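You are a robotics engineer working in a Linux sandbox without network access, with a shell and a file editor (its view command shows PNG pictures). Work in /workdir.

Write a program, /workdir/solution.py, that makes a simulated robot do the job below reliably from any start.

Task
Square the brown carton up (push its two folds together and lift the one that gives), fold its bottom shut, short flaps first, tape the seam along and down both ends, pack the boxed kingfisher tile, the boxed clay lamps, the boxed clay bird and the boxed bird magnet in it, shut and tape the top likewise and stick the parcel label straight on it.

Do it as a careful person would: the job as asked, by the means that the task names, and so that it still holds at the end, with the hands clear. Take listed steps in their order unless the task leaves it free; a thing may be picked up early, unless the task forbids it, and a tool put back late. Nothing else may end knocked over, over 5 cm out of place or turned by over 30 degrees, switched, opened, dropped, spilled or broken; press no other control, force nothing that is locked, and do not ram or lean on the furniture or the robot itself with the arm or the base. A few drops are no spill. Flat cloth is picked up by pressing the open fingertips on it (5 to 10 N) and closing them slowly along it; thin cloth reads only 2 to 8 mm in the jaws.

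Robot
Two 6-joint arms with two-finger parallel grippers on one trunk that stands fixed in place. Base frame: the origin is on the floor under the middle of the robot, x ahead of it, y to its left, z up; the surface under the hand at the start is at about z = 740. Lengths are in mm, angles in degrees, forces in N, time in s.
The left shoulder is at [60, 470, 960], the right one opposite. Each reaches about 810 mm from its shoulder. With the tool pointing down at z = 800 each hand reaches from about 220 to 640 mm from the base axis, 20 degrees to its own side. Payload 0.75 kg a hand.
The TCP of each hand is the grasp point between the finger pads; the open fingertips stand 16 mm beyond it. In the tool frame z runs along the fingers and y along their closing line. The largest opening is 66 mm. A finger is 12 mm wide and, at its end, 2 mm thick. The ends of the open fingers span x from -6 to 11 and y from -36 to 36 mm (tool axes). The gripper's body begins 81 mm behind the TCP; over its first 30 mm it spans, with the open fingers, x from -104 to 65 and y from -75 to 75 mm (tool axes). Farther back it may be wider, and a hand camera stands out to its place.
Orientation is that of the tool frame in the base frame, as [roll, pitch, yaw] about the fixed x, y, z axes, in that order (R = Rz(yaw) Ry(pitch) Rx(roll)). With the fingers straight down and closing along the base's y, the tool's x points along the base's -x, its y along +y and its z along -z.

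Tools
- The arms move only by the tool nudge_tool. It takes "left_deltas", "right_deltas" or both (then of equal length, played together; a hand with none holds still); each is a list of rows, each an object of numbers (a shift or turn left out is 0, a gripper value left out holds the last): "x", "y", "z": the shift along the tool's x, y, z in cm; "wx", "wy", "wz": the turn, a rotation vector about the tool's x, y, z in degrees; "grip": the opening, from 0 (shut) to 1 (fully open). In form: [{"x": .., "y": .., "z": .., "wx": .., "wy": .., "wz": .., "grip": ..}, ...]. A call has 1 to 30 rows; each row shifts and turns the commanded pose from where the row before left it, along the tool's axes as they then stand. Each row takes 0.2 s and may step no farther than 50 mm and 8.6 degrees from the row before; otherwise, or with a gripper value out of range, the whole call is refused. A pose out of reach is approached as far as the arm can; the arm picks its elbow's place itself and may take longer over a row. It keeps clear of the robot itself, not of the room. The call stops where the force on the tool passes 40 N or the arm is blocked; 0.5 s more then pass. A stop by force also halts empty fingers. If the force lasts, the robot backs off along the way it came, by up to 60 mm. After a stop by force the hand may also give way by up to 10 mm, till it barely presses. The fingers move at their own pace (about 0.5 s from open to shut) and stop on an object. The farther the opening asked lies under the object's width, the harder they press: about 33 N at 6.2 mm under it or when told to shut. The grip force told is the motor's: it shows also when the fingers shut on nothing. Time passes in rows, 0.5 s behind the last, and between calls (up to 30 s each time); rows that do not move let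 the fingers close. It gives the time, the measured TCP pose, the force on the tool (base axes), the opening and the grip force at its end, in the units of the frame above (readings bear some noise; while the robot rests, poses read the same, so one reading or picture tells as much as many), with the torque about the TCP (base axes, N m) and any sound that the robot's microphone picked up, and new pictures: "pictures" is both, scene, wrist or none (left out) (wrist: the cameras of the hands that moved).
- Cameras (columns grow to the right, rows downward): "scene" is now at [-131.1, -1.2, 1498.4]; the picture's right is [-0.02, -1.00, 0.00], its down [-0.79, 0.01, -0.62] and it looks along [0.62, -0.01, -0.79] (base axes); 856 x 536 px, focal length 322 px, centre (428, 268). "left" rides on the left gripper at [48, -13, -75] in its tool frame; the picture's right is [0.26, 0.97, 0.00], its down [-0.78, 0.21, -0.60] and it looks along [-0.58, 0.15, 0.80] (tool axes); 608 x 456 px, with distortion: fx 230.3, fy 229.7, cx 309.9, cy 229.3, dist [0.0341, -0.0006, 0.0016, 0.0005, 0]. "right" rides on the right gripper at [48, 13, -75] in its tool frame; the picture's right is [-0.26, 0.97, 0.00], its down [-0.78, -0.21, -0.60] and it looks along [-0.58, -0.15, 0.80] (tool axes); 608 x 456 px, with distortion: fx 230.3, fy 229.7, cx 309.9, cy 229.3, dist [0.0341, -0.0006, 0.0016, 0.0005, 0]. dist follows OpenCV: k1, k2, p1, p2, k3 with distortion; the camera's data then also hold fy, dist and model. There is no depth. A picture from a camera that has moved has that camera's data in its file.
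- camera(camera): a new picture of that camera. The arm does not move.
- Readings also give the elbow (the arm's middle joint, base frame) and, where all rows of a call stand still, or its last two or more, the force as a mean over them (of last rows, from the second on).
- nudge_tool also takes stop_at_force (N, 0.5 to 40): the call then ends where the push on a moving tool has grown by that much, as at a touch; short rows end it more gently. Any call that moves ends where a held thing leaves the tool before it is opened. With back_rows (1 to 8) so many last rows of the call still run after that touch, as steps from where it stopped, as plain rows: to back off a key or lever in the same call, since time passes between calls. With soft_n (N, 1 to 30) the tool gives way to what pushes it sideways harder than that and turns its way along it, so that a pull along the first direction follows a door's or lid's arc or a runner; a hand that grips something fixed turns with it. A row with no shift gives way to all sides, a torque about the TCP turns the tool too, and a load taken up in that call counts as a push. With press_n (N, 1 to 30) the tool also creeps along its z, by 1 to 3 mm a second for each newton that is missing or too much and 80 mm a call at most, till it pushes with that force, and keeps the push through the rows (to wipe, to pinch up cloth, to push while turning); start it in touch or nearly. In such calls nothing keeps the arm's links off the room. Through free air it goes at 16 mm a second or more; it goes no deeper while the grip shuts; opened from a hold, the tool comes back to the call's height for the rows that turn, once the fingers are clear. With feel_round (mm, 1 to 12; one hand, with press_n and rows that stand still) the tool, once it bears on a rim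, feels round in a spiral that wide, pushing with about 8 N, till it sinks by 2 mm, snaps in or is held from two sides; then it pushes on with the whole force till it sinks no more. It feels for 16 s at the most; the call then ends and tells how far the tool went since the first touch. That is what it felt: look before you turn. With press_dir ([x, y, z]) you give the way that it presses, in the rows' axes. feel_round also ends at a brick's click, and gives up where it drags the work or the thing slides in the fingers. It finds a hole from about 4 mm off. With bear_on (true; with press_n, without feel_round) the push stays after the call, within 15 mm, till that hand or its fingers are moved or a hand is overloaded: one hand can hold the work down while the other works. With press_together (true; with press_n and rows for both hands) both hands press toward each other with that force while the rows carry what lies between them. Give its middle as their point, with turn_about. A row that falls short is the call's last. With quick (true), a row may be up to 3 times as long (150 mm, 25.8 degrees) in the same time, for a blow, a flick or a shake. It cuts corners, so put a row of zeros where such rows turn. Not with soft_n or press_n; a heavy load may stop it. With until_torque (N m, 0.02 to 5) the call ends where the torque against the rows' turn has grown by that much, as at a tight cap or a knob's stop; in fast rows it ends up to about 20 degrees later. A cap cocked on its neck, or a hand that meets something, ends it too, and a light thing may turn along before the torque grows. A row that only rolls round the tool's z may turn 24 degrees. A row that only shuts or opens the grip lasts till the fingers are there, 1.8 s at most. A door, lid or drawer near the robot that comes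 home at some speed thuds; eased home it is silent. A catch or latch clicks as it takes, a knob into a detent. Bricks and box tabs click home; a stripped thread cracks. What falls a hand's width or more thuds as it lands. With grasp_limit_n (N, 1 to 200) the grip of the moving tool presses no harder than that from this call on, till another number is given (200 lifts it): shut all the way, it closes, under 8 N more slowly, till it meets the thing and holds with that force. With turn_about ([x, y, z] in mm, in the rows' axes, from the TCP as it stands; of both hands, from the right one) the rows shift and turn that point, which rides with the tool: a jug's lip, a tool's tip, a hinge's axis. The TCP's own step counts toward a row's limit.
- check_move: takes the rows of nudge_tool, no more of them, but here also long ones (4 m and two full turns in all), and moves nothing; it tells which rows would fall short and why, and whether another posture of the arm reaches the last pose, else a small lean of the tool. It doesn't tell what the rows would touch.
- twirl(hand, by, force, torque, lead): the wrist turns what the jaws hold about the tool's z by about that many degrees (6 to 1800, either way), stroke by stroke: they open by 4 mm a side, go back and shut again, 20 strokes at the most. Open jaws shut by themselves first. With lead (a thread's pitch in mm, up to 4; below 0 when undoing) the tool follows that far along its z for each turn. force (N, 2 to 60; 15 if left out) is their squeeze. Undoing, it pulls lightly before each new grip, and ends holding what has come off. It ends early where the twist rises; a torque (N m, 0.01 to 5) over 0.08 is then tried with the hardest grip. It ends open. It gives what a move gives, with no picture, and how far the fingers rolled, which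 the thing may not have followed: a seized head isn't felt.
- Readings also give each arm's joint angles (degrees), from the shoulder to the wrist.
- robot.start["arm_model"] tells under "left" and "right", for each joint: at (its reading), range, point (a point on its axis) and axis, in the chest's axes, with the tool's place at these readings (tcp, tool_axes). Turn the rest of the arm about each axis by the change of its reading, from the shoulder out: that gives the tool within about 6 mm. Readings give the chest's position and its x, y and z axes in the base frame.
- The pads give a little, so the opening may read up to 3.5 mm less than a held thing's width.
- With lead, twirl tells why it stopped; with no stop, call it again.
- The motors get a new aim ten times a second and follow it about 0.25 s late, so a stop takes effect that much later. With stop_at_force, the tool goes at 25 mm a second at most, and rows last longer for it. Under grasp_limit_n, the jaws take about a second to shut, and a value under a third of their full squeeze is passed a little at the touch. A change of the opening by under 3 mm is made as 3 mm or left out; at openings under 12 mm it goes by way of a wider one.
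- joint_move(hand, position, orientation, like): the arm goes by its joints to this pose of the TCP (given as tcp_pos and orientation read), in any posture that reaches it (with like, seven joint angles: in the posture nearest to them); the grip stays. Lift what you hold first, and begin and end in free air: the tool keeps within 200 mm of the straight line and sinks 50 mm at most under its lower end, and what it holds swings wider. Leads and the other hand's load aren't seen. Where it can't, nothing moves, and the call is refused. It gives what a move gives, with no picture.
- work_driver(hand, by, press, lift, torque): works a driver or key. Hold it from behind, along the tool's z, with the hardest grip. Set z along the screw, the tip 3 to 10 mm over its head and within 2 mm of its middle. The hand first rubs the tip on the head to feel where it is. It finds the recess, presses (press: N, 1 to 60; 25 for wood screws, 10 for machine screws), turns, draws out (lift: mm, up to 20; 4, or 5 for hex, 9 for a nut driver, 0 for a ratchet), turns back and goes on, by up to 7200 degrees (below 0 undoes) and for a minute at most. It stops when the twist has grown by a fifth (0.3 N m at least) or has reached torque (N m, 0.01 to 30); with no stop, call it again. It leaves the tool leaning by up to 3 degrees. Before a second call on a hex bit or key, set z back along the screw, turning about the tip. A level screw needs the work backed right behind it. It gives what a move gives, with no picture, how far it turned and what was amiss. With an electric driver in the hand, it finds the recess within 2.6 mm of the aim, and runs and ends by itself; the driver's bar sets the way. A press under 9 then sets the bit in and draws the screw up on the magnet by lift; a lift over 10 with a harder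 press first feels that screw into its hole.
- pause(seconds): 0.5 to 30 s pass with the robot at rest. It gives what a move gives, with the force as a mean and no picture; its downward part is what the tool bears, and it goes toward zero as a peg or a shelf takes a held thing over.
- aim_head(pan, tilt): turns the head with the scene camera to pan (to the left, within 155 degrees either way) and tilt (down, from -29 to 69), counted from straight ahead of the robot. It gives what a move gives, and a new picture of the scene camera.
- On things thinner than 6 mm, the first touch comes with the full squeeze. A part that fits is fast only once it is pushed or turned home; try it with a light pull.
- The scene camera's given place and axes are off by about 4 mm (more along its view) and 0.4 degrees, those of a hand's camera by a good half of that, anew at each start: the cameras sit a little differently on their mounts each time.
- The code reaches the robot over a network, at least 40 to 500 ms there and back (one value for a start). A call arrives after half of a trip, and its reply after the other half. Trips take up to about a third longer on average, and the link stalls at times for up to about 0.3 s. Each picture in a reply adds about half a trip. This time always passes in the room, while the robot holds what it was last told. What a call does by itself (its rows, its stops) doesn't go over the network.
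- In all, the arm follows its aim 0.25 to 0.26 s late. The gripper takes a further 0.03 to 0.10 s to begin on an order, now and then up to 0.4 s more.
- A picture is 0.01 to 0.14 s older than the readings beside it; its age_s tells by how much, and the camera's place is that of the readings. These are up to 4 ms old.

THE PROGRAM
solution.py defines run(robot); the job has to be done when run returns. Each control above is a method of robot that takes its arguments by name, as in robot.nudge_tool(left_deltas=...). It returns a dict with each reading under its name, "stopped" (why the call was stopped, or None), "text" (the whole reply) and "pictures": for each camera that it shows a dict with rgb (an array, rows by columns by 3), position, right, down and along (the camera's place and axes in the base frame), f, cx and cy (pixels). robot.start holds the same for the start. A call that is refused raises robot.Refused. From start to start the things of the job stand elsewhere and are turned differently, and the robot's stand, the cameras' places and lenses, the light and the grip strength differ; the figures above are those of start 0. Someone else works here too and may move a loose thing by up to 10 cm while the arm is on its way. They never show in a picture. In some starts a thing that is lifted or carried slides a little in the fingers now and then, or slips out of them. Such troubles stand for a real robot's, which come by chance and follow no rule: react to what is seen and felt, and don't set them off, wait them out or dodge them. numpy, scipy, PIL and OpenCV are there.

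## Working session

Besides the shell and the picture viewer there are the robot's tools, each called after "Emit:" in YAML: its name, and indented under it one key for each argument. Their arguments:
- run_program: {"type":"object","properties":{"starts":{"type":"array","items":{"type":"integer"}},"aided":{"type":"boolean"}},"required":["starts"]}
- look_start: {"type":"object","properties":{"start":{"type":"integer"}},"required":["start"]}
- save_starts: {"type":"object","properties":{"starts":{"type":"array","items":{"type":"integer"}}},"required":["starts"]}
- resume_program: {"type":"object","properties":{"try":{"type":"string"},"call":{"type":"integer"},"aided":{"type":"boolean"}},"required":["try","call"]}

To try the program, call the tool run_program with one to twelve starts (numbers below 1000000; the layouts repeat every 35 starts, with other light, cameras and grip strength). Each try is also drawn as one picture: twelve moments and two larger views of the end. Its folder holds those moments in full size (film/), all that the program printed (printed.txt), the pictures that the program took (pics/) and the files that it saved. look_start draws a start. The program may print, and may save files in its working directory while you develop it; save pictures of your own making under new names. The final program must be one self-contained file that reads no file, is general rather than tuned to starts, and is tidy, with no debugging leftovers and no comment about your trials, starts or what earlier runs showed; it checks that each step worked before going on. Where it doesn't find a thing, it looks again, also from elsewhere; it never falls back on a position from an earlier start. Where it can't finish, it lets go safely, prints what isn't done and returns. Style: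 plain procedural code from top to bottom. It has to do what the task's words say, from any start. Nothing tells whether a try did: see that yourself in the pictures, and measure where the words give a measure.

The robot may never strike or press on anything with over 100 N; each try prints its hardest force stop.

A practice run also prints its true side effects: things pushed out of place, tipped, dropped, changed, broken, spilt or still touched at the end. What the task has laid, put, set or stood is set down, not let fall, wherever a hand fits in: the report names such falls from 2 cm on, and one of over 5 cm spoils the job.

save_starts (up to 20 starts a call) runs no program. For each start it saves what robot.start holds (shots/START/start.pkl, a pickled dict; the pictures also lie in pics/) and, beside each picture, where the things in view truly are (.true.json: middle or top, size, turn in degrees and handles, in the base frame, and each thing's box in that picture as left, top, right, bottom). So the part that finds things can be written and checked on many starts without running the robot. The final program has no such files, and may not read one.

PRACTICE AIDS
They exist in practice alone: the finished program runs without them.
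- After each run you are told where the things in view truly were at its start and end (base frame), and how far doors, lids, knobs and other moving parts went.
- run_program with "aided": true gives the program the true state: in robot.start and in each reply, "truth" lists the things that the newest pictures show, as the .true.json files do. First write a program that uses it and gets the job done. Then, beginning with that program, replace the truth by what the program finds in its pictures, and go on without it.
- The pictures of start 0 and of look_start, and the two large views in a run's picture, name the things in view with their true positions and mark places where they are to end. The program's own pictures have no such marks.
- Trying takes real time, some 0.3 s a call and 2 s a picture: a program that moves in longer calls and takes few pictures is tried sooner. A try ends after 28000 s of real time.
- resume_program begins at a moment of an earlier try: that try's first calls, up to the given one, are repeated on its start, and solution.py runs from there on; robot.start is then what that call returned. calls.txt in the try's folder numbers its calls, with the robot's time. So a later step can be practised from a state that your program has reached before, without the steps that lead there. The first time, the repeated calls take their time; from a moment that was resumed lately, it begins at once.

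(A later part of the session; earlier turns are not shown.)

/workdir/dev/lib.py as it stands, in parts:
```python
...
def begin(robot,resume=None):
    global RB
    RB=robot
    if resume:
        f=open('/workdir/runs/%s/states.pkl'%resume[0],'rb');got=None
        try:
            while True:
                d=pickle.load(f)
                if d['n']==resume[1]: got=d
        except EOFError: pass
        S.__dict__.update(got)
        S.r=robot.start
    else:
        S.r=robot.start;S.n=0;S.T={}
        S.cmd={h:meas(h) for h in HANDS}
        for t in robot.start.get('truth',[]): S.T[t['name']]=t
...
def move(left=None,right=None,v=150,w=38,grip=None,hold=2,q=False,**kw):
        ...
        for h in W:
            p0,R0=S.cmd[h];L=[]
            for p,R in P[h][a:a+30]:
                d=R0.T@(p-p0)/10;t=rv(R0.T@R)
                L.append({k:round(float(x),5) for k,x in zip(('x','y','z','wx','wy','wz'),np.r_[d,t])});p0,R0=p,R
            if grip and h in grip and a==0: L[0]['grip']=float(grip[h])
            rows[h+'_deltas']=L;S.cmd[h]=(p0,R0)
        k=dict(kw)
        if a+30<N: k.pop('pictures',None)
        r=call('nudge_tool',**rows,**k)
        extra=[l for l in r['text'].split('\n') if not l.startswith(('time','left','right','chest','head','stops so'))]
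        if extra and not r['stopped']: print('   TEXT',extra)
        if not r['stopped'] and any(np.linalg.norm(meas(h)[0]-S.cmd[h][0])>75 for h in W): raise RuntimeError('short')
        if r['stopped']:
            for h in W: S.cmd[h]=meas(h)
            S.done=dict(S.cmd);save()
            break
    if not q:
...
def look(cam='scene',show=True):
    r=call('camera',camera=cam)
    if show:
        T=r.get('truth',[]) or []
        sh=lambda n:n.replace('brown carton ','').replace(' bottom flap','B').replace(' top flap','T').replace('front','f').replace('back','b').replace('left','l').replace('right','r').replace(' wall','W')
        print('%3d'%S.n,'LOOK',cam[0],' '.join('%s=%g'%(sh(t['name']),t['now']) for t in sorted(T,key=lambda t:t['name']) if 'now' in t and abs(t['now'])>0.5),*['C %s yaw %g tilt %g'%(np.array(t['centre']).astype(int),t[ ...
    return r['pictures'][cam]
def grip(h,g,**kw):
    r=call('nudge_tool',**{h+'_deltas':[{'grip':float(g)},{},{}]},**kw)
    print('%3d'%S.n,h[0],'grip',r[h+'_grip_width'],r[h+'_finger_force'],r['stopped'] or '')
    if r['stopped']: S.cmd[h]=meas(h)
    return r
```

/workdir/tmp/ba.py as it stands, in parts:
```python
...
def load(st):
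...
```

```bash
mkdir -p /workdir/src && cd /workdir && cat > src/a_core.py <<'E'
"""Square up a flat carton, tape its bottom, pack four boxed goods, tape its top and label it.

Lengths are in mm, angles in degrees, forces in N. A pose is (position, rotation matrix).
"""
from types import SimpleNamespace

import cv2
import numpy as np
import scipy.sparse as sparse
from scipy.optimize import least_squares, minimize
from scipy.sparse.csgraph import connected_components
from scipy.spatial.transform import Rotation

X, Y, Z = np.eye(3)
HANDS = ("left", "right")
TABLE = 740.0
NOW = SimpleNamespace()  # the robot, its newest readings and what is known of the scene
ARM = {}                 # per hand: calibration, aim and command


class Failed(Exception):
    """A step did not work and could not be mended."""


# ---------------------------------------------------------------- geometry

def unit(v):
    v = np.asarray(v, float)
    return v / np.linalg.norm(v)


def cross(a, b):
    return np.array([a[1] * b[2] - a[2] * b[1], a[2] * b[0] - a[0] * b[2], a[0] * b[1] - a[1] * b[0]])


def sin(a):
    return np.sin(np.radians(a))


def cos(a):
    return np.cos(np.radians(a))


def wrap(a, period=360):
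    return (a + period / 2) % period - period / 2


def azimuth(v):
    return np.degrees(np.arctan2(v[1], v[0]))


def rot_y(a):
    c, s = cos(a), sin(a)
    return np.array([[c, 0, s], [0, 1, 0], [-s, 0, c]])


def rot_z(a):
    c, s = cos(a), sin(a)
    return np.array([[c, -s, 0], [s, c, 0], [0, 0, 1]])


def turn(vector):
    return Rotation.from_rotvec(vector, degrees=True).as_matrix()


def turn_of(matrix):
    return Rotation.from_matrix(matrix).as_rotvec(degrees=True)


def tool(along, x=None, y=None):
    """The tool's rotation with its fingers along a direction and its x or y near another."""
    z = unit(along)
    y = cross(z, x) if y is None else np.asarray(y, float)
    y = unit(y - z * (y @ z))
    return np.column_stack([cross(y, z), y, z])


def at(point, rotation, own):
    """The pose that brings the tool's point `own` to `point`."""
    return np.asarray(point, float) - rotation @ own, rotation


# ---------------------------------------------------------------- the arms

SHOULDER = {"left": np.array([60.0, 470, 960]), "right": np.array([60.0, -470, 960])}
MIRROR = {"left": -1, "right": 1}
UPPER_ARM, ELBOW_SET, FOREARM, WRIST_TO_TCP = 305.85, 11.23, 300.0, 199.7
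JOINT_LOW = np.array([-175, -104, 18, -175, -105, -175.0])
JOINT_HIGH = np.array([175, 70, 178, 175, 126, 175.0])
FRICTION = np.array([0.12, 0.5, 0.1, 0.13, 0.12, 0.15])  # lag of each joint, degrees
FRICTION_PER_LOAD = 0.075                                # further lag per N m
SAG = np.array([0, 0.17, 0.09, 0.5, 0.25, 0])            # degrees per N m of the arm's weight
GIVE = np.array([0.35, 0.3, 0.3, 1.0, 1.0, 2.0])         # degrees per N m of outer load
TIP = np.array([0, 0, 16.0])                             # between the fingertips, tool axes


def links(hand, q):
    """TCP pose, elbow, wrist centre and joint axes for joint angles q."""
    s = MIRROR[hand]
    base = rot_z(s * q[0])
    elbow = SHOULDER[hand] + base @ rot_y(q[1] + ELBOW_SET)[:, 2] * UPPER_ARM
    fore = base @ rot_y(q[1] + q[2])
    wrist = elbow + fore[:, 2] * FOREARM
    rolled = fore @ rot_z(s * q[3])
    rotation = rolled @ rot_y(q[4]) @ rot_z(s * q[5])
    axes = np.array([s * Z, base[:, 1], base[:, 1], s * fore[:, 2], rolled[:, 1], s * rotation[:, 2]])
    return wrist + rotation[:, 2] * WRIST_TO_TCP, rotation, elbow, wrist, axes


def forward(hand, q):
    return links(hand, q)[:2]


def inverse(hand, pose):
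    """Both wrist postures that reach the pose; none if it is too far."""
    s = MIRROR[hand]
    w = pose[0] - pose[1][:, 2] * WRIST_TO_TCP - SHOULDER[hand]
    c = (w @ w - UPPER_ARM ** 2 - FOREARM ** 2) / (2 * UPPER_ARM * FOREARM)
    if abs(c) > 1:
        return []
    bend = np.degrees(np.arccos(c))
    lean = np.degrees(np.arctan2(np.hypot(w[0], w[1]), w[2]) - np.arctan2(FOREARM * sin(bend), UPPER_ARM + FOREARM * c))
    m = (rot_z(azimuth(w)) @ rot_y(lean + bend)).T @ pose[1]
    q4, q5, q6 = azimuth(m[:, 2]), np.degrees(np.arccos(np.clip(m[2, 2], -1, 1))), azimuth([-m[2, 0], m[2, 1]])
    arm = [s * azimuth(w), lean - ELBOW_SET, bend + ELBOW_SET]
    return [np.array(arm + [s * q4, q5, s * q6]), np.array(arm + [s * wrap(q4 + 180), -q5, s * wrap(q6 + 180)])]


def nearest(hand, pose, near):
    options = [near + wrap(q - near) for q in inverse(hand, pose)]
    return min(options, key=lambda q: np.abs(q - near).sum(), default=None)


def margin(q):
    return -99 if q is None else np.minimum(q - JOINT_LOW, JOINT_HIGH - q).min()


def command_for(hand, q, way, push):
    """The pose to ask for so that the soft joints come to q while the tool exerts `push`."""
    arm = ARM[hand]
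    p, rotation, elbow, wrist, axes = links(hand, q)
    pivots = np.array([SHOULDER[hand], SHOULDER[hand], elbow, wrist, wrist, wrist])

    def torque(point, force):
        return (np.cross(point - pivots, force) * axes).sum(1) / 1000

    weight = (torque((SHOULDER[hand] + elbow) / 2, -7.85 * Z) * (np.arange(6) < 2)
              + torque((elbow + wrist) / 2, -7.85 * Z) * (np.arange(6) < 3)
              + torque(wrist + 90 * rotation[:, 2], -8.8 * Z))
    outer = torque(p + rotation @ arm.load_at, -arm.load * Z) + torque(p + rotation @ arm.push_at, -push)
    lag = way * (FRICTION + FRICTION_PER_LOAD * np.abs(weight + outer))
    return q - arm.offset + lag - SAG * weight - GIVE * outer + arm.trim


def call(name, **arguments):
    reply = getattr(NOW.robot, name)(**arguments)
    NOW.read.update({key: value for key, value in reply.items() if key != "pictures"})
    return reply


def joints_read(hand):
    return np.delete(np.array(NOW.read[hand + "_joint angles"], float), 2)


def pose_read(hand):
    rotation = Rotation.from_euler("xyz", NOW.read[hand + "_orientation"], degrees=True).as_matrix()
    return np.array(NOW.read[hand + "_tcp_pos"], float), rotation


def joints(hand):
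    """The true joint angles, refined by the finer pose reading."""
    rough = joints_read(hand)
    fine = nearest(hand, pose_read(hand), rough)
    if fine is None or np.abs(fine - rough).max() > 0.5:
        fine = rough
    return fine + ARM[hand].offset


def where(hand, own=None):
    """The true pose of the tool, or the true place of one of its points."""
    p, rotation = forward(hand, joints(hand))
    return (p, rotation) if own is None else p + rotation @ own


def aim(hand):
    return forward(hand, ARM[hand].q)


def shifted(hand, by):
    p, rotation = aim(hand)
    return p + by, rotation


def force(hand):
    return np.array(NOW.read.get(hand + "_mean force") or NOW.read[hand + "_contact_force"], float)


def opening(hand):
    return NOW.read[hand + "_grip_width"]


def rebase(hand):
    """Take the place where the hand is as its aim and command, as the robot does after a stop."""
    arm = ARM[hand]
    arm.q, arm.command = joints(hand), pose_read(hand)
    arm.way, arm.trim, arm.push = np.zeros(6), np.zeros(6), np.zeros(3)


def play(paths, grip=None, push=None, rest=2, **options):
    """Run the hands along equally long lists of joint angles. True unless the robot stopped them."""
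    commands = {}
    for hand, path in paths.items():
        arm = ARM[hand]
        before, after = arm.push, np.asarray((push or {}).get(hand, arm.push), float)
        commands[hand] = [arm.command]
        for k, q in enumerate(path):
            step = q - arm.q
            arm.way = np.clip(arm.way + step / 0.1, -1, 1)
            arm.trim = arm.trim * np.exp(-np.abs(step) / 12)
            arm.q, arm.push = q, before + (after - before) * (k + 1) / len(path)
            commands[hand].append(forward(hand, command_for(hand, q, arm.way, arm.push)))
        arm.command = commands[hand][-1]
    rows = {hand: [] for hand in paths}
    for k in range(len(commands[hand]) - 1):
        steps = {h: (c[k][1].T @ (c[k + 1][0] - c[k][0]), turn_of(c[k][1].T @ c[k + 1][1])) for h, c in commands.items()}
        parts = 1 + int(max(max(np.linalg.norm(s) / 49, np.linalg.norm(w) / 8.5) for s, w in steps.values()))
        for h, (s, w) in steps.items():
            for i in range(parts):
                values = np.r_[turn(w * i / parts).T @ s / parts / 10, w / parts]
                rows[h].append(dict(zip(("x", "y", "z", "wx", "wy", "wz"), map(float, values))))
    for hand in rows:
        rows[hand] += [{} for _ in range(rest)]
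        if grip and hand in grip:
            rows[hand][0]["grip"] = float(np.clip(grip[hand] / 66, 0, 1))
    for first in range(0, len(rows[hand]), 30):
        reply = call("nudge_tool", **{h + "_deltas": r[first:first + 30] for h, r in rows.items()}, **options)
        if reply["stopped"]:
            for h in paths:
                rebase(h)
            return False
    return True


def trace(routes, speed, spin, starts=None):
    """Joint paths that lead the hands together on straight lines through their poses; None if out of reach."""
    routes = {h: r if isinstance(r, list) else [r] for h, r in routes.items()}
    paths = {h: [starts[h] if starts else ARM[h].q] for h in routes}
    for k in range(max(map(len, routes.values()))):
        legs = {}
        for h, route in routes.items():
            (p, rotation), goal = forward(h, paths[h][-1]), route[min(k, len(route) - 1)]
            legs[h] = p, rotation, goal[0] - p, turn_of(rotation.T @ goal[1])
        count = max(1, int(np.ceil(5 * max(max(np.linalg.norm(s) / speed, np.linalg.norm(w) / spin) for _, _, s, w in legs.values()) - 0.05)))
        for h, (p, rotation, s, w) in legs.items():
            for share in np.arange(1, count + 1) / count:
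                q = nearest(h, (p + s * share, rotation @ turn(w * share)), paths[h][-1])
                if margin(q) < min(0, margin(paths[h][0])):
                    return None
                paths[h].append(q)
    return {h: path[1:] for h, path in paths.items()}


def go(left=None, right=None, speed=150, spin=35, **options):
    """Move along straight lines through a pose or a list of poses for each hand."""
    paths = trace({h: r for h, r in zip(HANDS, (left, right)) if r is not None}, speed, spin)
    if paths is None:
        raise Failed("a pose is out of reach")
    return play(paths, **options)


def posture(hand, pose):
    """The joint angles for a pose, with the forearm rolled least; None if out of reach."""
    return min((q for q in inverse(hand, pose) if margin(q) > 2), key=lambda q: abs(q[3]), default=None)


def swing(left=None, right=None, **options):
    """Move by the joints to a pose or to joint angles for each hand."""
    goals = {h: posture(h, g) if isinstance(g, tuple) else g for h, g in zip(HANDS, (left, right)) if g is not None}
    if any(q is None for q in goals.values()):
        raise Failed("a pose is out of reach")
    count = 1
    for h, q in goals.items():
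        poses = [forward(h, ARM[h].q + (q - ARM[h].q) * share) for share in np.linspace(0, 1, 9)]
        for a, b in zip(poses, poses[1:]):
            count = max(count, 8 * np.linalg.norm(a[0] - b[0]) / 44, 8 * np.linalg.norm(turn_of(a[1].T @ b[1])) / 8)
        count = max(count, np.abs(q - ARM[h].q).max() / 11)
    shares = np.linspace(0, 1, int(np.ceil(count)) + 1)[1:]
    return play({h: [ARM[h].q + (q - ARM[h].q) * share for share in shares] for h, q in goals.items()}, **options)


def miss(hand, own=TIP):
    """How far a point of the tool lies from its aim."""
    p, rotation = aim(hand)
    return where(hand, own) - p - rotation @ own


def settle(*hands, within=1.0, own=TIP, tries=3):
    """In free air, trim the commands till the tools are at their aims."""
    for _ in range(tries):
        off = [h for h in hands if np.linalg.norm(miss(h, own)) > within]
        if not off:
            break
        for hand in off:
            arm = ARM[hand]
            rest = np.clip(arm.q - joints(hand), -1.5, 1.5)
            matters = np.abs(rest) > 0.06
            arm.way = np.where(matters, np.sign(rest), arm.way)
            arm.trim = arm.trim + rest * matters * 0.9
        play({h: [ARM[h].q] for h in off}, rest=1)


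def jaws(limit=200, **widths):
    """Open or shut the grippers to so many mm, pressing no harder than the limit."""
    rows = {h + "_deltas": [{"grip": float(np.clip(w / 66, 0, 1))}, {}] for h, w in widths.items()}
    call("nudge_tool", grasp_limit_n=limit, **rows)


def anchor(hand, q):
    """Send the arm to joint angles by an absolute command, so that the command is known exactly."""
    arm = ARM[hand]
    arm.way = np.where(np.abs(q - arm.q) > 0.3, np.sign(q - arm.q), arm.way)
    arm.q, arm.trim, arm.push = q, np.zeros(6), np.zeros(3)
    asked = command_for(hand, q, arm.way, arm.push)
    arm.command = forward(hand, asked)
    angles = Rotation.from_matrix(arm.command[1]).as_euler("xyz", degrees=True)
    reply = call("joint_move", hand=hand, position=arm.command[0].tolist(), orientation=angles.tolist(),
                 like=np.insert(asked, 2, 0).tolist())
    if reply["stopped"]:
        rebase(hand)


def wake(robot):
    NOW.robot, NOW.read = robot, {key: value for key, value in robot.start.items() if key != "pictures"}
    for hand in HANDS:
        ARM[hand] = SimpleNamespace(offset=np.zeros(6), load=0.0, load_at=np.zeros(3), push_at=TIP)
        rebase(hand)
E
cat > dev/h.py <<'E'
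# dev harness: loads src/*.py into this namespace, logs calls, saves state for resume
import glob as _g, pickle, os, sys, time, copy
for _f in sorted(_g.glob('/workdir/src/*.py')): exec(compile(open(_f).read(),_f,'exec'))
np.set_printoptions(precision=1,suppress=True,linewidth=220)
_call=call;_play=play
VERB=[True]
def _save():
    d={k:v for k,v in NOW.__dict__.items() if k!='robot'}
    with open('states.pkl','ab') as f: pickle.dump((NOW.n,d,ARM),f)
def call(name,**k):
    r=_call(name,**k);NOW.n+=1
    for t in r.get('truth',[]) or []: NOW.T[t['name']]=t
    NOW.read.pop('truth',None)
    if r.get('stopped'): print('%3d'%NOW.n,'STOPPED',r['stopped'][:150])
    if name!='nudge_tool': _save()
    return r
def play(paths,**k):
    ok=_play(paths,**k);_save()
    if VERB[0]: print('%3d'%NOW.n,' | '.join('%s tip %s miss %s F %s g %.1f'%(h[0],where(h,ARM[h].push_at),miss(h,ARM[h].push_at),force(h),opening(h)) for h in paths))
    return ok
_jaws=jaws
def jaws(*a,**k):
    _jaws(*a,**k);_save();print('%3d'%NOW.n,'jaws',{h:(opening(h),NOW.read[h+'_finger_force']) for h in HANDS if h in k})
def begin(robot,resume=None):
    wake(robot);NOW.n=0;NOW.T={t['name']:t for t in robot.start.get('truth',[]) or []}
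    NOW.read.pop('truth',None);NOW.read.pop('arm_model',None)
    if resume:
        f=open('/workdir/runs/%s/states.pkl'%resume[0],'rb');got=None
        try:
            while True:
                d=pickle.load(f)
                if d[0]==resume[1]: got=d
        except EOFError: pass
        NOW.__dict__.update(got[1]);ARM.update(got[2]);_save()
def ck(name=''):
    _save();print('== CK',NOW.n,name,'t',NOW.read['time'])
def peek(cam='scene'):
    r=call('camera',camera=cam);T=r.get('truth',[]) or []
    sh=lambda n:n.replace('brown carton ','').replace(' bottom flap','B').replace(' top flap','T').replace('front','f').replace('back','b').replace('left','l').replace('right','r').replace(' wall','W')
    print('%3d'%NOW.n,'LOOK',cam[0],' '.join('%s=%g'%(sh(t['name']),t['now']) for t in sorted(T,key=lambda t:t['name']) if 'now' in t and abs(t['now'])>0.5),*['C %s yaw %g tilt %g'%(np.array(t['centre']).astype(int),t['yaw'],t['tilt']) for t in T if t['name']=='brown carton'])
    return r['pictures'][cam]
def known(st):
    off={1:([-.17,-.18,.33,.58,-.76,-2.51],[-.28,.16,-.02,.76,-.75,1.62]),7:([.23,-.41,.49,.01,-2.1,-2.93],[-.73,.25,-.22,1.34,-.15,-.79])}[st]
    for h,o in zip(HANDS,off): ARM[h].offset=np.array(o);rebase(h)
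E
cat > solution.py <<'E'
exec(open('/workdir/dev/h.py').read())
def run(robot):
    begin(robot);known(1)
    log=[]
    def rec(tag):
        log.append({h:dict(tag=tag,q=joints(h),aim=ARM[h].q,way=ARM[h].way,cmd=nearest(h,ARM[h].command,joints_read(h))+ARM[h].offset,F=force(h),M=NOW.read[h+'_moment'],push=ARM[h].push) for h in HANDS})
    anchor('left',posture('left',(np.array([330,330,1000.]),tool(-Z,x=-X))));anchor('right',posture('right',(np.array([330,-250,1000.]),tool(-Z,x=-X))))
    print(miss('left'),miss('right'))
    jaws(left=0,right=0)
    for PL,ZL,PR,ZR in (([270,200,740],[0,0,-1],[270,-100,740],[0,0,-1]),([580,200,740],[.5,-.2,-1],[580,-100,740],[.5,.2,-1])):
        RL,RR=tool(ZL,x=-X),tool(ZR,x=-X);PL=np.array(PL,float);PR=np.array(PR,float)
        swing(at(PL+Z*120,RL,TIP),at(PR+Z*120,RR,TIP))
        go(at(PL+Z*8,RL,TIP),at(PR+Z*8,RR,TIP));settle(*HANDS);rec('free')
        go(at(PL,RL,TIP),at(PR,RR,TIP),speed=25);rec('touch')
        for F in ([0,0,-8],[0,0,-16],[0,0,-24],[10,0,-24],[-10,0,-24],[0,10,-24],[0,-10,-24],[0,0,-12],[0,0,0]):
            go(aim('left'),aim('right'),push={h:F for h in HANDS},rest=4);rec('push')
        go(shifted('left',Z*10),shifted('right',Z*10));rec('free')
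        go(shifted('left',Z*110),shifted('right',Z*110));rec('free')
    pickle.dump(log,open('k.pkl','wb'))
E
```

```text
(no output)
```

Emit:
run_program:
  starts: [1]
  aided: true

```text
start 1: the program ran to its end; ended at 58 s after 37 calls; force stops 2, the hardest at 44 N; side effects: none; picture: runs/026_start1/film.png
truly, at the start (base frame, mm): brown carton middle [426.0, 110.0, 742.0], turned -88.0 degrees; boxed kingfisher tile middle [507.0, 516.0, 765.0], turned 157.0 degrees; brown carton inside top [382.0, 109.0, 818.0], turned -88.0 degrees; boxed clay lamps middle [310.0, 370.0, 767.0], turned 96.0 degrees; boxed clay bird middle [347.0, 485.0, 770.0], turned -3.0 degrees; boxed bird magnet middle [396.0, 339.0, 763.0], turned 55.0 degrees; parcel label middle [429.0, -378.0, 827.0], turned -92.0 degrees; brown carton back bottom flap middle [343.0, -43.0, 751.0], turned to 0.0 degrees (shut 90.0, open 0.0); brown carton back wall middle [432.0, -40.0, 751.0], turned to 178.0 degrees (shut 90.0, open 0.0); brown carton front bottom flap middle [338.0, 107.0, 742.0], turned to 0.0 degrees (shut 90.0, open 0.0); brown carton left bottom flap middle [340.0, 137.0, 748.0], turned to 0.0 degrees (shut 90.0, open 0.0); brown carton left wall middle [425.0, 140.0, 748.0], turned to 2.0 degrees (shut 90.0, open 0.0); brown carton back top flap middle [521.0, -36.0, 751.0], turned to 0.0 degrees (shut 90.0, open 0.0); brown carton front top flap middle [515.0, 114.0, 742.0], turned to 0.0 degrees (shut 90.0, open 0.0); brown carton left top flap middle [510.0, 144.0, 748.0], turned to 0.0 degrees (shut 90.0, open 0.0); order ware board middle [430.0, 384.0, 746.0], turned -88.0 degrees
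truly, at the end (base frame, mm): brown carton middle [430.0, 112.0, 742.0], turned -90.0 degrees; boxed kingfisher tile middle [507.0, 516.0, 765.0], turned 157.0 degrees; brown carton inside top [386.0, 113.0, 818.0], turned -90.0 degrees; boxed clay lamps middle [310.0, 370.0, 767.0], turned 96.0 degrees; boxed clay bird middle [347.0, 485.0, 770.0], turned -3.0 degrees; boxed bird magnet middle [396.0, 339.0, 763.0], turned 55.0 degrees; parcel label middle [429.0, -378.0, 827.0], turned -92.0 degrees; brown carton back top flap middle [518.0, -38.0, 751.0], turned to 0.3 degrees (shut 90.0, open 0.0); brown carton left top flap middle [515.0, 142.0, 748.0], turned to 0.0 degrees (shut 90.0, open 0.0); brown carton front top flap middle [519.0, 111.0, 742.0], turned to 0.0 degrees (shut 90.0, open 0.0); brown carton back wall middle [429.0, -38.0, 751.0], turned to 178.0 degrees (shut 90.0, open 0.0); brown carton left wall middle [431.0, 142.0, 748.0], turned to 2.0 degrees (shut 90.0, open 0.0); blue tape gun middle [427.0, -245.0, 781.0], turned -2.0 degrees; carton leaflet middle [745.0, 32.0, 873.0], turned -93.0 degrees; order ware board middle [430.0, 384.0, 746.0], turned -88.0 degrees; brown carton left bottom flap middle [346.0, 143.0, 748.0], turned to 0.0 degrees (shut 90.0, open 0.0)
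truly, parts that move: brown carton back bottom flap turns from 90 (shut) to 0 (open) degrees: 0 at the start, 0 to 0 on the way, 0 at the end; brown carton back wall turns from 90 (shut) to 0 (open) degrees: 178 at the start, 178 to 178 on the way, 178 at the end; brown carton front bottom flap turns from 90 (shut) to 0 (open) degrees: 0 at the start, 0 to 0 on the way, 0 at the end; brown carton left bottom flap turns from 90 (shut) to 0 (open) degrees: 0 at the start, 0 to 0 on the way, 0 at the end; brown carton left wall turns from 90 (shut) to 0 (open) degrees: 2 at the start, 2 to 2 on the way, 2 at the end; brown carton back top flap turns from 90 (shut) to 0 (open) degrees: 0 at the start, 0 to 0.3 on the way, 0.3 at the end; brown carton front top flap turns from 90 (shut) to 0 (open) degrees: 0 at the start, 0 to 0 on the way, 0 at the end; brown carton left top flap turns from 90 (shut) to 0 (open) degrees: 0 at the start, 0 to 0 on the way, 0 at the end
p [581.9 -96.4 759.3] miss [ 1.9  3.6 11.3] F [-3.4 -2.5  1.7] g 0.0
 23 l tip [579.2 200.3 746.3] miss [-0.8  0.3 -1.7] F [ 0.1 -0.2  1.4] g 0.0 | r tip [581.6 -98.7 749.1] miss [1.6 1.3 1.1] F [-3.4 -2.5  1.7] g 0.0
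 24 l tip [578.6 200.5 746. ] miss [-1.4  0.5 -2. ] F [ 0.1 -0.2  1.4] g 0.0 | r tip [ 581.1 -101.4  747.9] miss [ 1.1 -1.4 -0.1] F [-3.4 -2.5  1.7] g 0.0
 25 l tip [580.  199.5 749.3] miss [ 0.  -0.5  1.3] F [ 0.1 -0.2  1.4] g 0.0 | r tip [578.6 -98.9 747.3] miss [-1.4  1.1 -0.7] F [-3.4 -2.5  1.7] g 0.0
 26 l tip [582.7 199.1 745. ] miss [ 2.7 -0.9  5. ] F [ 0.2 -0.2  1.6] g 0.0 | r tip [579.2 -97.8 743.2] miss [-0.8  2.2  3.2] F [-1.6 -1.8  1.7] g 0.0
 27 l tip [582.  199.7 744.1] miss [ 2.  -0.3  4.1] F [ 6.2 -3.4  8.8] g 0.0 | r tip [579.2 -97.9 742.7] miss [-0.8  2.1  2.7] F [-0.3 -1.  10.4] g 0.0
 28 l tip [581.9 200.1 744.1] miss [1.9 0.1 4.1] F [11.4 -5.5 16.1] g 0.0 | r tip [578.9 -98.2 742.8] miss [-1.1  1.8  2.8] F [ 7.7  4.6 16.6] g 0.0
 29 l tip [581.9 200.6 744. ] miss [1.9 0.6 4. ] F [14.7 -7.4 23.3] g 0.0 | r tip [578.9 -98.3 742.8] miss [-1.1  1.7  2.8] F [14.7  9.8 24.8] g 0.0
 30 l tip [582.  200.6 743.8] miss [2.  0.6 3.8] F [ 2.6 -6.2 19.1] g 0.0 | r tip [579.  -98.1 742.6] miss [-1.   1.9  2.6] F [ 2.6  6.7 21.9] g 0.0
 31 STOPPED stopped in row 3 (left hand): the force on the tool passed its limit at 43 N (the readings are from after the stop); the commanded pose is now the mea
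 31 l tip [581.5 199.7 744.3] miss [ 0. -0.  0.] F [20.6 -7.7 32.6] g 0.0 | r tip [578.2 -98.5 742.8] miss [ 0. -0.  0.] F [21.2 10.5 29.8] g 0.0
 32 l tip [579.  205.2 743.9] miss [-2.5  5.5 -0.4] F [ 13.5 -15.3  20.3] g 0.0 | r tip [578.1 -98.3 742.8] miss [-0.1  0.2  0. ] F [13.9 -0.1 15.1] g 0.0
 33 l tip [579.2 203.3 744. ] miss [-2.3  3.6 -0.3] F [ 6.6  7.4 20.3] g 0.7 | r tip [ 575.  -102.8  742.3] miss [-3.2 -4.3 -0.5] F [ 8.4 14.8 21.9] g 0.0
 34 l tip [579.2 204.3 743.9] miss [-2.3  4.6 -0.4] F [-1.   1.6  8.9] g 0.0 | r tip [ 575.  -102.4  742.3] miss [-3.2 -4.  -0.5] F [-2.  -1.7 10.8] g 0.0
 35 l tip [583.9 200.  749.2] miss [2.4 0.3 4.9] F [-1.9  1.1 -1. ] g 0.0 | r tip [580.6 -96.5 749.2] miss [2.4 2.  6.4] F [-1.1 -1.1 -1.1] g 0.0
 36 l tip [586.8 197.7 766.2] miss [ 5.3 -2.  11.9] F [ 4.3 -2.4 -3. ] g 0.0 | r tip [582.2 -94.7 766.3] miss [ 4.   3.8 13.5] F [ 5.1  4.3 -3.2] g 0.0
 37 l tip [583.9 198.6 874.7] miss [ 2.4 -1.  10.4] F [-0.9  0.1 -2.9] g 0.0 | r tip [580.9 -96.2 878.4] miss [ 2.7  2.3 15.6] F [ 0.6  0.1 -2.6] g 0.0
```

```bash
cd /workdir && ls && cat src/a_core.py
```

```text
dev
pics
runs
shots
solution.py
src
start0
state
tmp
"""Square up a flat carton, tape its bottom, pack four boxed goods, tape its top and label it.

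Lengths are in mm, angles in degrees, forces in N. A pose is (position, rotation matrix).
"""
from types import SimpleNamespace

import cv2
import numpy as np
import scipy.sparse as sparse
from scipy.optimize import least_squares, minimize
from scipy.sparse.csgraph import connected_components
from scipy.spatial.transform import Rotation

X, Y, Z = np.eye(3)
HANDS = ("left", "right")
TABLE = 740.0
NOW = SimpleNamespace()  # the robot, its newest readings and what is known of the scene
ARM = {}                 # per hand: calibration, aim and command


class Failed(Exception):
    """A step did not work and could not be mended."""


# ---------------------------------------------------------------- geometry

def unit(v):
    v = np.asarray(v, float)
    return v / np.linalg.norm(v)


def cross(a, b):
    return np.array([a[1] * b[2] - a[2] * b[1], a[2] * b[0] - a[0] * b[2], a[0] * b[1] - a[1] * b[0]])


def sin(a):
    return np.sin(np.radians(a))


def cos(a):
    return np.cos(np.radians(a))


def wrap(a, period=360):
    return (a + period / 2) % period - period / 2


def azimuth(v):
    return np.degrees(np.arctan2(v[1], v[0]))


def rot_y(a):
    c, s = cos(a), sin(a)
    return np.array([[c, 0, s], [0, 1, 0], [-s, 0, c]])


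def rot_z(a):
    c, s = cos(a), sin(a)
    return np.array([[c, -s, 0], [s, c, 0], [0, 0, 1]])


def turn(vector):
    return Rotation.from_rotvec(vector, degrees=True).as_matrix()


def turn_of(matrix):
    return Rotation.from_matrix(matrix).as_rotvec(degrees=True)


def tool(along, x=None, y=None):
    """The tool's rotation with its fingers along a direction and its x or y near another."""
    z = unit(along)
    y = cross(z, x) if y is None else np.asarray(y, float)
    y = unit(y - z * (y @ z))
    return np.column_stack([cross(y, z), y, z])


def at(point, rotation, own):
    """The pose that brings the tool's point `own` to `point`."""
    return np.asarray(point, float) - rotation @ own, rotation


# ---------------------------------------------------------------- the arms

SHOULDER = {"left": np.array([60.0, 470, 960]), "right": np.array([60.0, -470, 960])}
MIRROR = {"left": -1, "right": 1}
UPPER_ARM, ELBOW_SET, FOREARM, WRIST_TO_TCP = 305.85, 11.23, 300.0, 199.7
JOINT_LOW = np.array([-175, -104, 18, -175, -105, -175.0])
JOINT_HIGH = np.array([175, 70, 178, 175, 126, 175.0])
FRICTION = np.array([0.12, 0.5, 0.1, 0.13, 0.12, 0.15])  # lag of each joint, degrees
FRICTION_PER_LOAD = 0.075                                # further lag per N m
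SAG = np.array([0, 0.17, 0.09, 0.5, 0.25, 0])            # degrees per N m of the arm's weight
GIVE = np.array([0.35, 0.3, 0.3, 1.0, 1.0, 2.0])         # degrees per N m of outer load
TIP = np.array([0, 0, 16.0])                             # between the fingertips, tool axes


def links(hand, q):
    """TCP pose, elbow, wrist centre and joint axes for joint angles q."""
    s = MIRROR[hand]
    base = rot_z(s * q[0])
    elbow = SHOULDER[hand] + base @ rot_y(q[1] + ELBOW_SET)[:, 2] * UPPER_ARM
    fore = base @ rot_y(q[1] + q[2])
    wrist = elbow + fore[:, 2] * FOREARM
    rolled = fore @ rot_z(s * q[3])
    rotation = rolled @ rot_y(q[4]) @ rot_z(s * q[5])
    axes = np.array([s * Z, base[:, 1], base[:, 1], s * fore[:, 2], rolled[:, 1], s * rotation[:, 2]])
    return wrist + rotation[:, 2] * WRIST_TO_TCP, rotation, elbow, wrist, axes


def forward(hand, q):
    return links(hand, q)[:2]


def inverse(hand, pose):
    """Both wrist postures that reach the pose; none if it is too far."""
    s = MIRROR[hand]
    w = pose[0] - pose[1][:, 2] * WRIST_TO_TCP - SHOULDER[hand]
    c = (w @ w - UPPER_ARM ** 2 - FOREARM ** 2) / (2 * UPPER_ARM * FOREARM)
    if abs(c) > 1:
        return []
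    bend = np.degrees(np.arccos(c))
    lean = np.degrees(np.arctan2(np.hypot(w[0], w[1]), w[2]) - np.arctan2(FOREARM * sin(bend), UPPER_ARM + FOREARM * c))
    m = (rot_z(azimuth(w)) @ rot_y(lean + bend)).T @ pose[1]
    q4, q5, q6 = azimuth(m[:, 2]), np.degrees(np.arccos(np.clip(m[2, 2], -1, 1))), azimuth([-m[2, 0], m[2, 1]])
    arm = [s * azimuth(w), lean - ELBOW_SET, bend + ELBOW_SET]
    return [np.array(arm + [s * q4, q5, s * q6]), np.array(arm + [s * wrap(q4 + 180), -q5, s * wrap(q6 + 180)])]


def nearest(hand, pose, near):
    options = [near + wrap(q - near) for q in inverse(hand, pose)]
    return min(options, key=lambda q: np.abs(q - near).sum(), default=None)


def margin(q):
    return -99 if q is None else np.minimum(q - JOINT_LOW, JOINT_HIGH - q).min()


def command_for(hand, q, way, push):
    """The pose to ask for so that the soft joints come to q while the tool exerts `push`."""
    arm = ARM[hand]
    p, rotation, elbow, wrist, axes = links(hand, q)
    pivots = np.array([SHOULDER[hand], SHOULDER[hand], elbow, wrist, wrist, wrist])

    def torque(point, force):
        return (np.cross(point - pivots, force) * axes).sum(1) / 1000

    weight = (torque((SHOULDER[hand] + elbow) / 2, -7.85 * Z) * (np.arange(6) < 2)
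              + torque((elbow + wrist) / 2, -7.85 * Z) * (np.arange(6) < 3)
              + torque(wrist + 90 * rotation[:, 2], -8.8 * Z))
    outer = torque(p + rotation @ arm.load_at, -arm.load * Z) + torque(p + rotation @ arm.push_at, -push)
    lag = way * (FRICTION + FRICTION_PER_LOAD * np.abs(weight + outer))
    return q - arm.offset + lag - SAG * weight - GIVE * outer + arm.trim


def call(name, **arguments):
    reply = getattr(NOW.robot, name)(**arguments)
    NOW.read.update({key: value for key, value in reply.items() if key != "pictures"})
    return reply


def joints_read(hand):
    return np.delete(np.array(NOW.read[hand + "_joint angles"], float), 2)


def pose_read(hand):
    rotation = Rotation.from_euler("xyz", NOW.read[hand + "_orientation"], degrees=True).as_matrix()
    return np.array(NOW.read[hand + "_tcp_pos"], float), rotation


def joints(hand):
    """The true joint angles, refined by the finer pose reading."""
    rough = joints_read(hand)
    fine = nearest(hand, pose_read(hand), rough)
    if fine is None or np.abs(fine - rough).max() > 0.5:
        fine = rough
    return fine + ARM[hand].offset


def where(hand, own=None):
    """The true pose of the tool, or the true place of one of its points."""
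    p, rotation = forward(hand, joints(hand))
    return (p, rotation) if own is None else p + rotation @ own


def aim(hand):
    return forward(hand, ARM[hand].q)


def shifted(hand, by):
    p, rotation = aim(hand)
    return p + by, rotation


def force(hand):
    return np.array(NOW.read.get(hand + "_mean force") or NOW.read[hand + "_contact_force"], float)


def opening(hand):
    return NOW.read[hand + "_grip_width"]


def rebase(hand):
    """Take the place where the hand is as its aim and command, as the robot does after a stop."""
    arm = ARM[hand]
    arm.q, arm.command = joints(hand), pose_read(hand)
    arm.way, arm.trim, arm.push = np.zeros(6), np.zeros(6), np.zeros(3)


def play(paths, grip=None, push=None, rest=2, **options):
    """Run the hands along equally long lists of joint angles. True unless the robot stopped them."""
    commands = {}
    for hand, path in paths.items():
        arm = ARM[hand]
        before, after = arm.push, np.asarray((push or {}).get(hand, arm.push), float)
        commands[hand] = [arm.command]
        for k, q in enumerate(path):
            step = q - arm.q
            arm.way = np.clip(arm.way + step / 0.1, -1, 1)
            arm.trim = arm.trim * np.exp(-np.abs(step) / 12)
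            arm.q, arm.push = q, before + (after - before) * (k + 1) / len(path)
            commands[hand].append(forward(hand, command_for(hand, q, arm.way, arm.push)))
        arm.command = commands[hand][-1]
    rows = {hand: [] for hand in paths}
    for k in range(len(commands[hand]) - 1):
        steps = {h: (c[k][1].T @ (c[k + 1][0] - c[k][0]), turn_of(c[k][1].T @ c[k + 1][1])) for h, c in commands.items()}
        parts = 1 + int(max(max(np.linalg.norm(s) / 49, np.linalg.norm(w) / 8.5) for s, w in steps.values()))
        for h, (s, w) in steps.items():
            for i in range(parts):
                values = np.r_[turn(w * i / parts).T @ s / parts / 10, w / parts]
                rows[h].append(dict(zip(("x", "y", "z", "wx", "wy", "wz"), map(float, values))))
    for hand in rows:
        rows[hand] += [{} for _ in range(rest)]
        if grip and hand in grip:
            rows[hand][0]["grip"] = float(np.clip(grip[hand] / 66, 0, 1))
    for first in range(0, len(rows[hand]), 30):
        reply = call("nudge_tool", **{h + "_deltas": r[first:first + 30] for h, r in rows.items()}, **options)
        if reply["stopped"]:
            for h in paths:
                rebase(h)
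            return False
    return True


def trace(routes, speed, spin, starts=None):
    """Joint paths that lead the hands together on straight lines through their poses; None if out of reach."""
    routes = {h: r if isinstance(r, list) else [r] for h, r in routes.items()}
    paths = {h: [starts[h] if starts else ARM[h].q] for h in routes}
    for k in range(max(map(len, routes.values()))):
        legs = {}
        for h, route in routes.items():
            (p, rotation), goal = forward(h, paths[h][-1]), route[min(k, len(route) - 1)]
            legs[h] = p, rotation, goal[0] - p, turn_of(rotation.T @ goal[1])
        count = max(1, int(np.ceil(5 * max(max(np.linalg.norm(s) / speed, np.linalg.norm(w) / spin) for _, _, s, w in legs.values()) - 0.05)))
        for h, (p, rotation, s, w) in legs.items():
            for share in np.arange(1, count + 1) / count:
                q = nearest(h, (p + s * share, rotation @ turn(w * share)), paths[h][-1])
                if margin(q) < min(0, margin(paths[h][0])):
                    return None
                paths[h].append(q)
    return {h: path[1:] for h, path in paths.items()}


def go(left=None, right=None, speed=150, spin=35, **options):
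    """Move along straight lines through a pose or a list of poses for each hand."""
    paths = trace({h: r for h, r in zip(HANDS, (left, right)) if r is not None}, speed, spin)
    if paths is None:
        raise Failed("a pose is out of reach")
    return play(paths, **options)


def posture(hand, pose):
    """The joint angles for a pose, with the forearm rolled least; None if out of reach."""
    return min((q for q in inverse(hand, pose) if margin(q) > 2), key=lambda q: abs(q[3]), default=None)


def swing(left=None, right=None, **options):
    """Move by the joints to a pose or to joint angles for each hand."""
    goals = {h: posture(h, g) if isinstance(g, tuple) else g for h, g in zip(HANDS, (left, right)) if g is not None}
    if any(q is None for q in goals.values()):
        raise Failed("a pose is out of reach")
    count = 1
    for h, q in goals.items():
        poses = [forward(h, ARM[h].q + (q - ARM[h].q) * share) for share in np.linspace(0, 1, 9)]
        for a, b in zip(poses, poses[1:]):
            count = max(count, 8 * np.linalg.norm(a[0] - b[0]) / 44, 8 * np.linalg.norm(turn_of(a[1].T @ b[1])) / 8)
        count = max(count, np.abs(q - ARM[h].q).max() / 11)
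    shares = np.linspace(0, 1, int(np.ceil(count)) + 1)[1:]
    return play({h: [ARM[h].q + (q - ARM[h].q) * share for share in shares] for h, q in goals.items()}, **options)


def miss(hand, own=TIP):
    """How far a point of the tool lies from its aim."""
    p, rotation = aim(hand)
    return where(hand, own) - p - rotation @ own


def settle(*hands, within=1.0, own=TIP, tries=3):
    """In free air, trim the commands till the tools are at their aims."""
    for _ in range(tries):
        off = [h for h in hands if np.linalg.norm(miss(h, own)) > within]
        if not off:
            break
        for hand in off:
            arm = ARM[hand]
            rest = np.clip(arm.q - joints(hand), -1.5, 1.5)
            matters = np.abs(rest) > 0.06
            arm.way = np.where(matters, np.sign(rest), arm.way)
            arm.trim = arm.trim + rest * matters * 0.9
        play({h: [ARM[h].q] for h in off}, rest=1)


def jaws(limit=200, **widths):
    """Open or shut the grippers to so many mm, pressing no harder than the limit."""
    rows = {h + "_deltas": [{"grip": float(np.clip(w / 66, 0, 1))}, {}] for h, w in widths.items()}
    call("nudge_tool", grasp_limit_n=limit, **rows)


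def anchor(hand, q):
    """Send the arm to joint angles by an absolute command, so that the command is known exactly."""
    arm = ARM[hand]
    arm.way = np.where(np.abs(q - arm.q) > 0.3, np.sign(q - arm.q), arm.way)
    arm.q, arm.trim, arm.push = q, np.zeros(6), np.zeros(3)
    asked = command_for(hand, q, arm.way, arm.push)
    arm.command = forward(hand, asked)
    angles = Rotation.from_matrix(arm.command[1]).as_euler("xyz", degrees=True)
    reply = call("joint_move", hand=hand, position=arm.command[0].tolist(), orientation=angles.tolist(),
                 like=np.insert(asked, 2, 0).tolist())
    if reply["stopped"]:
        rebase(hand)


def wake(robot):
    NOW.robot, NOW.read = robot, {key: value for key, value in robot.start.items() if key != "pictures"}
    for hand in HANDS:
        ARM[hand] = SimpleNamespace(offset=np.zeros(6), load=0.0, load_at=np.zeros(3), push_at=TIP)
        rebase(hand)
```

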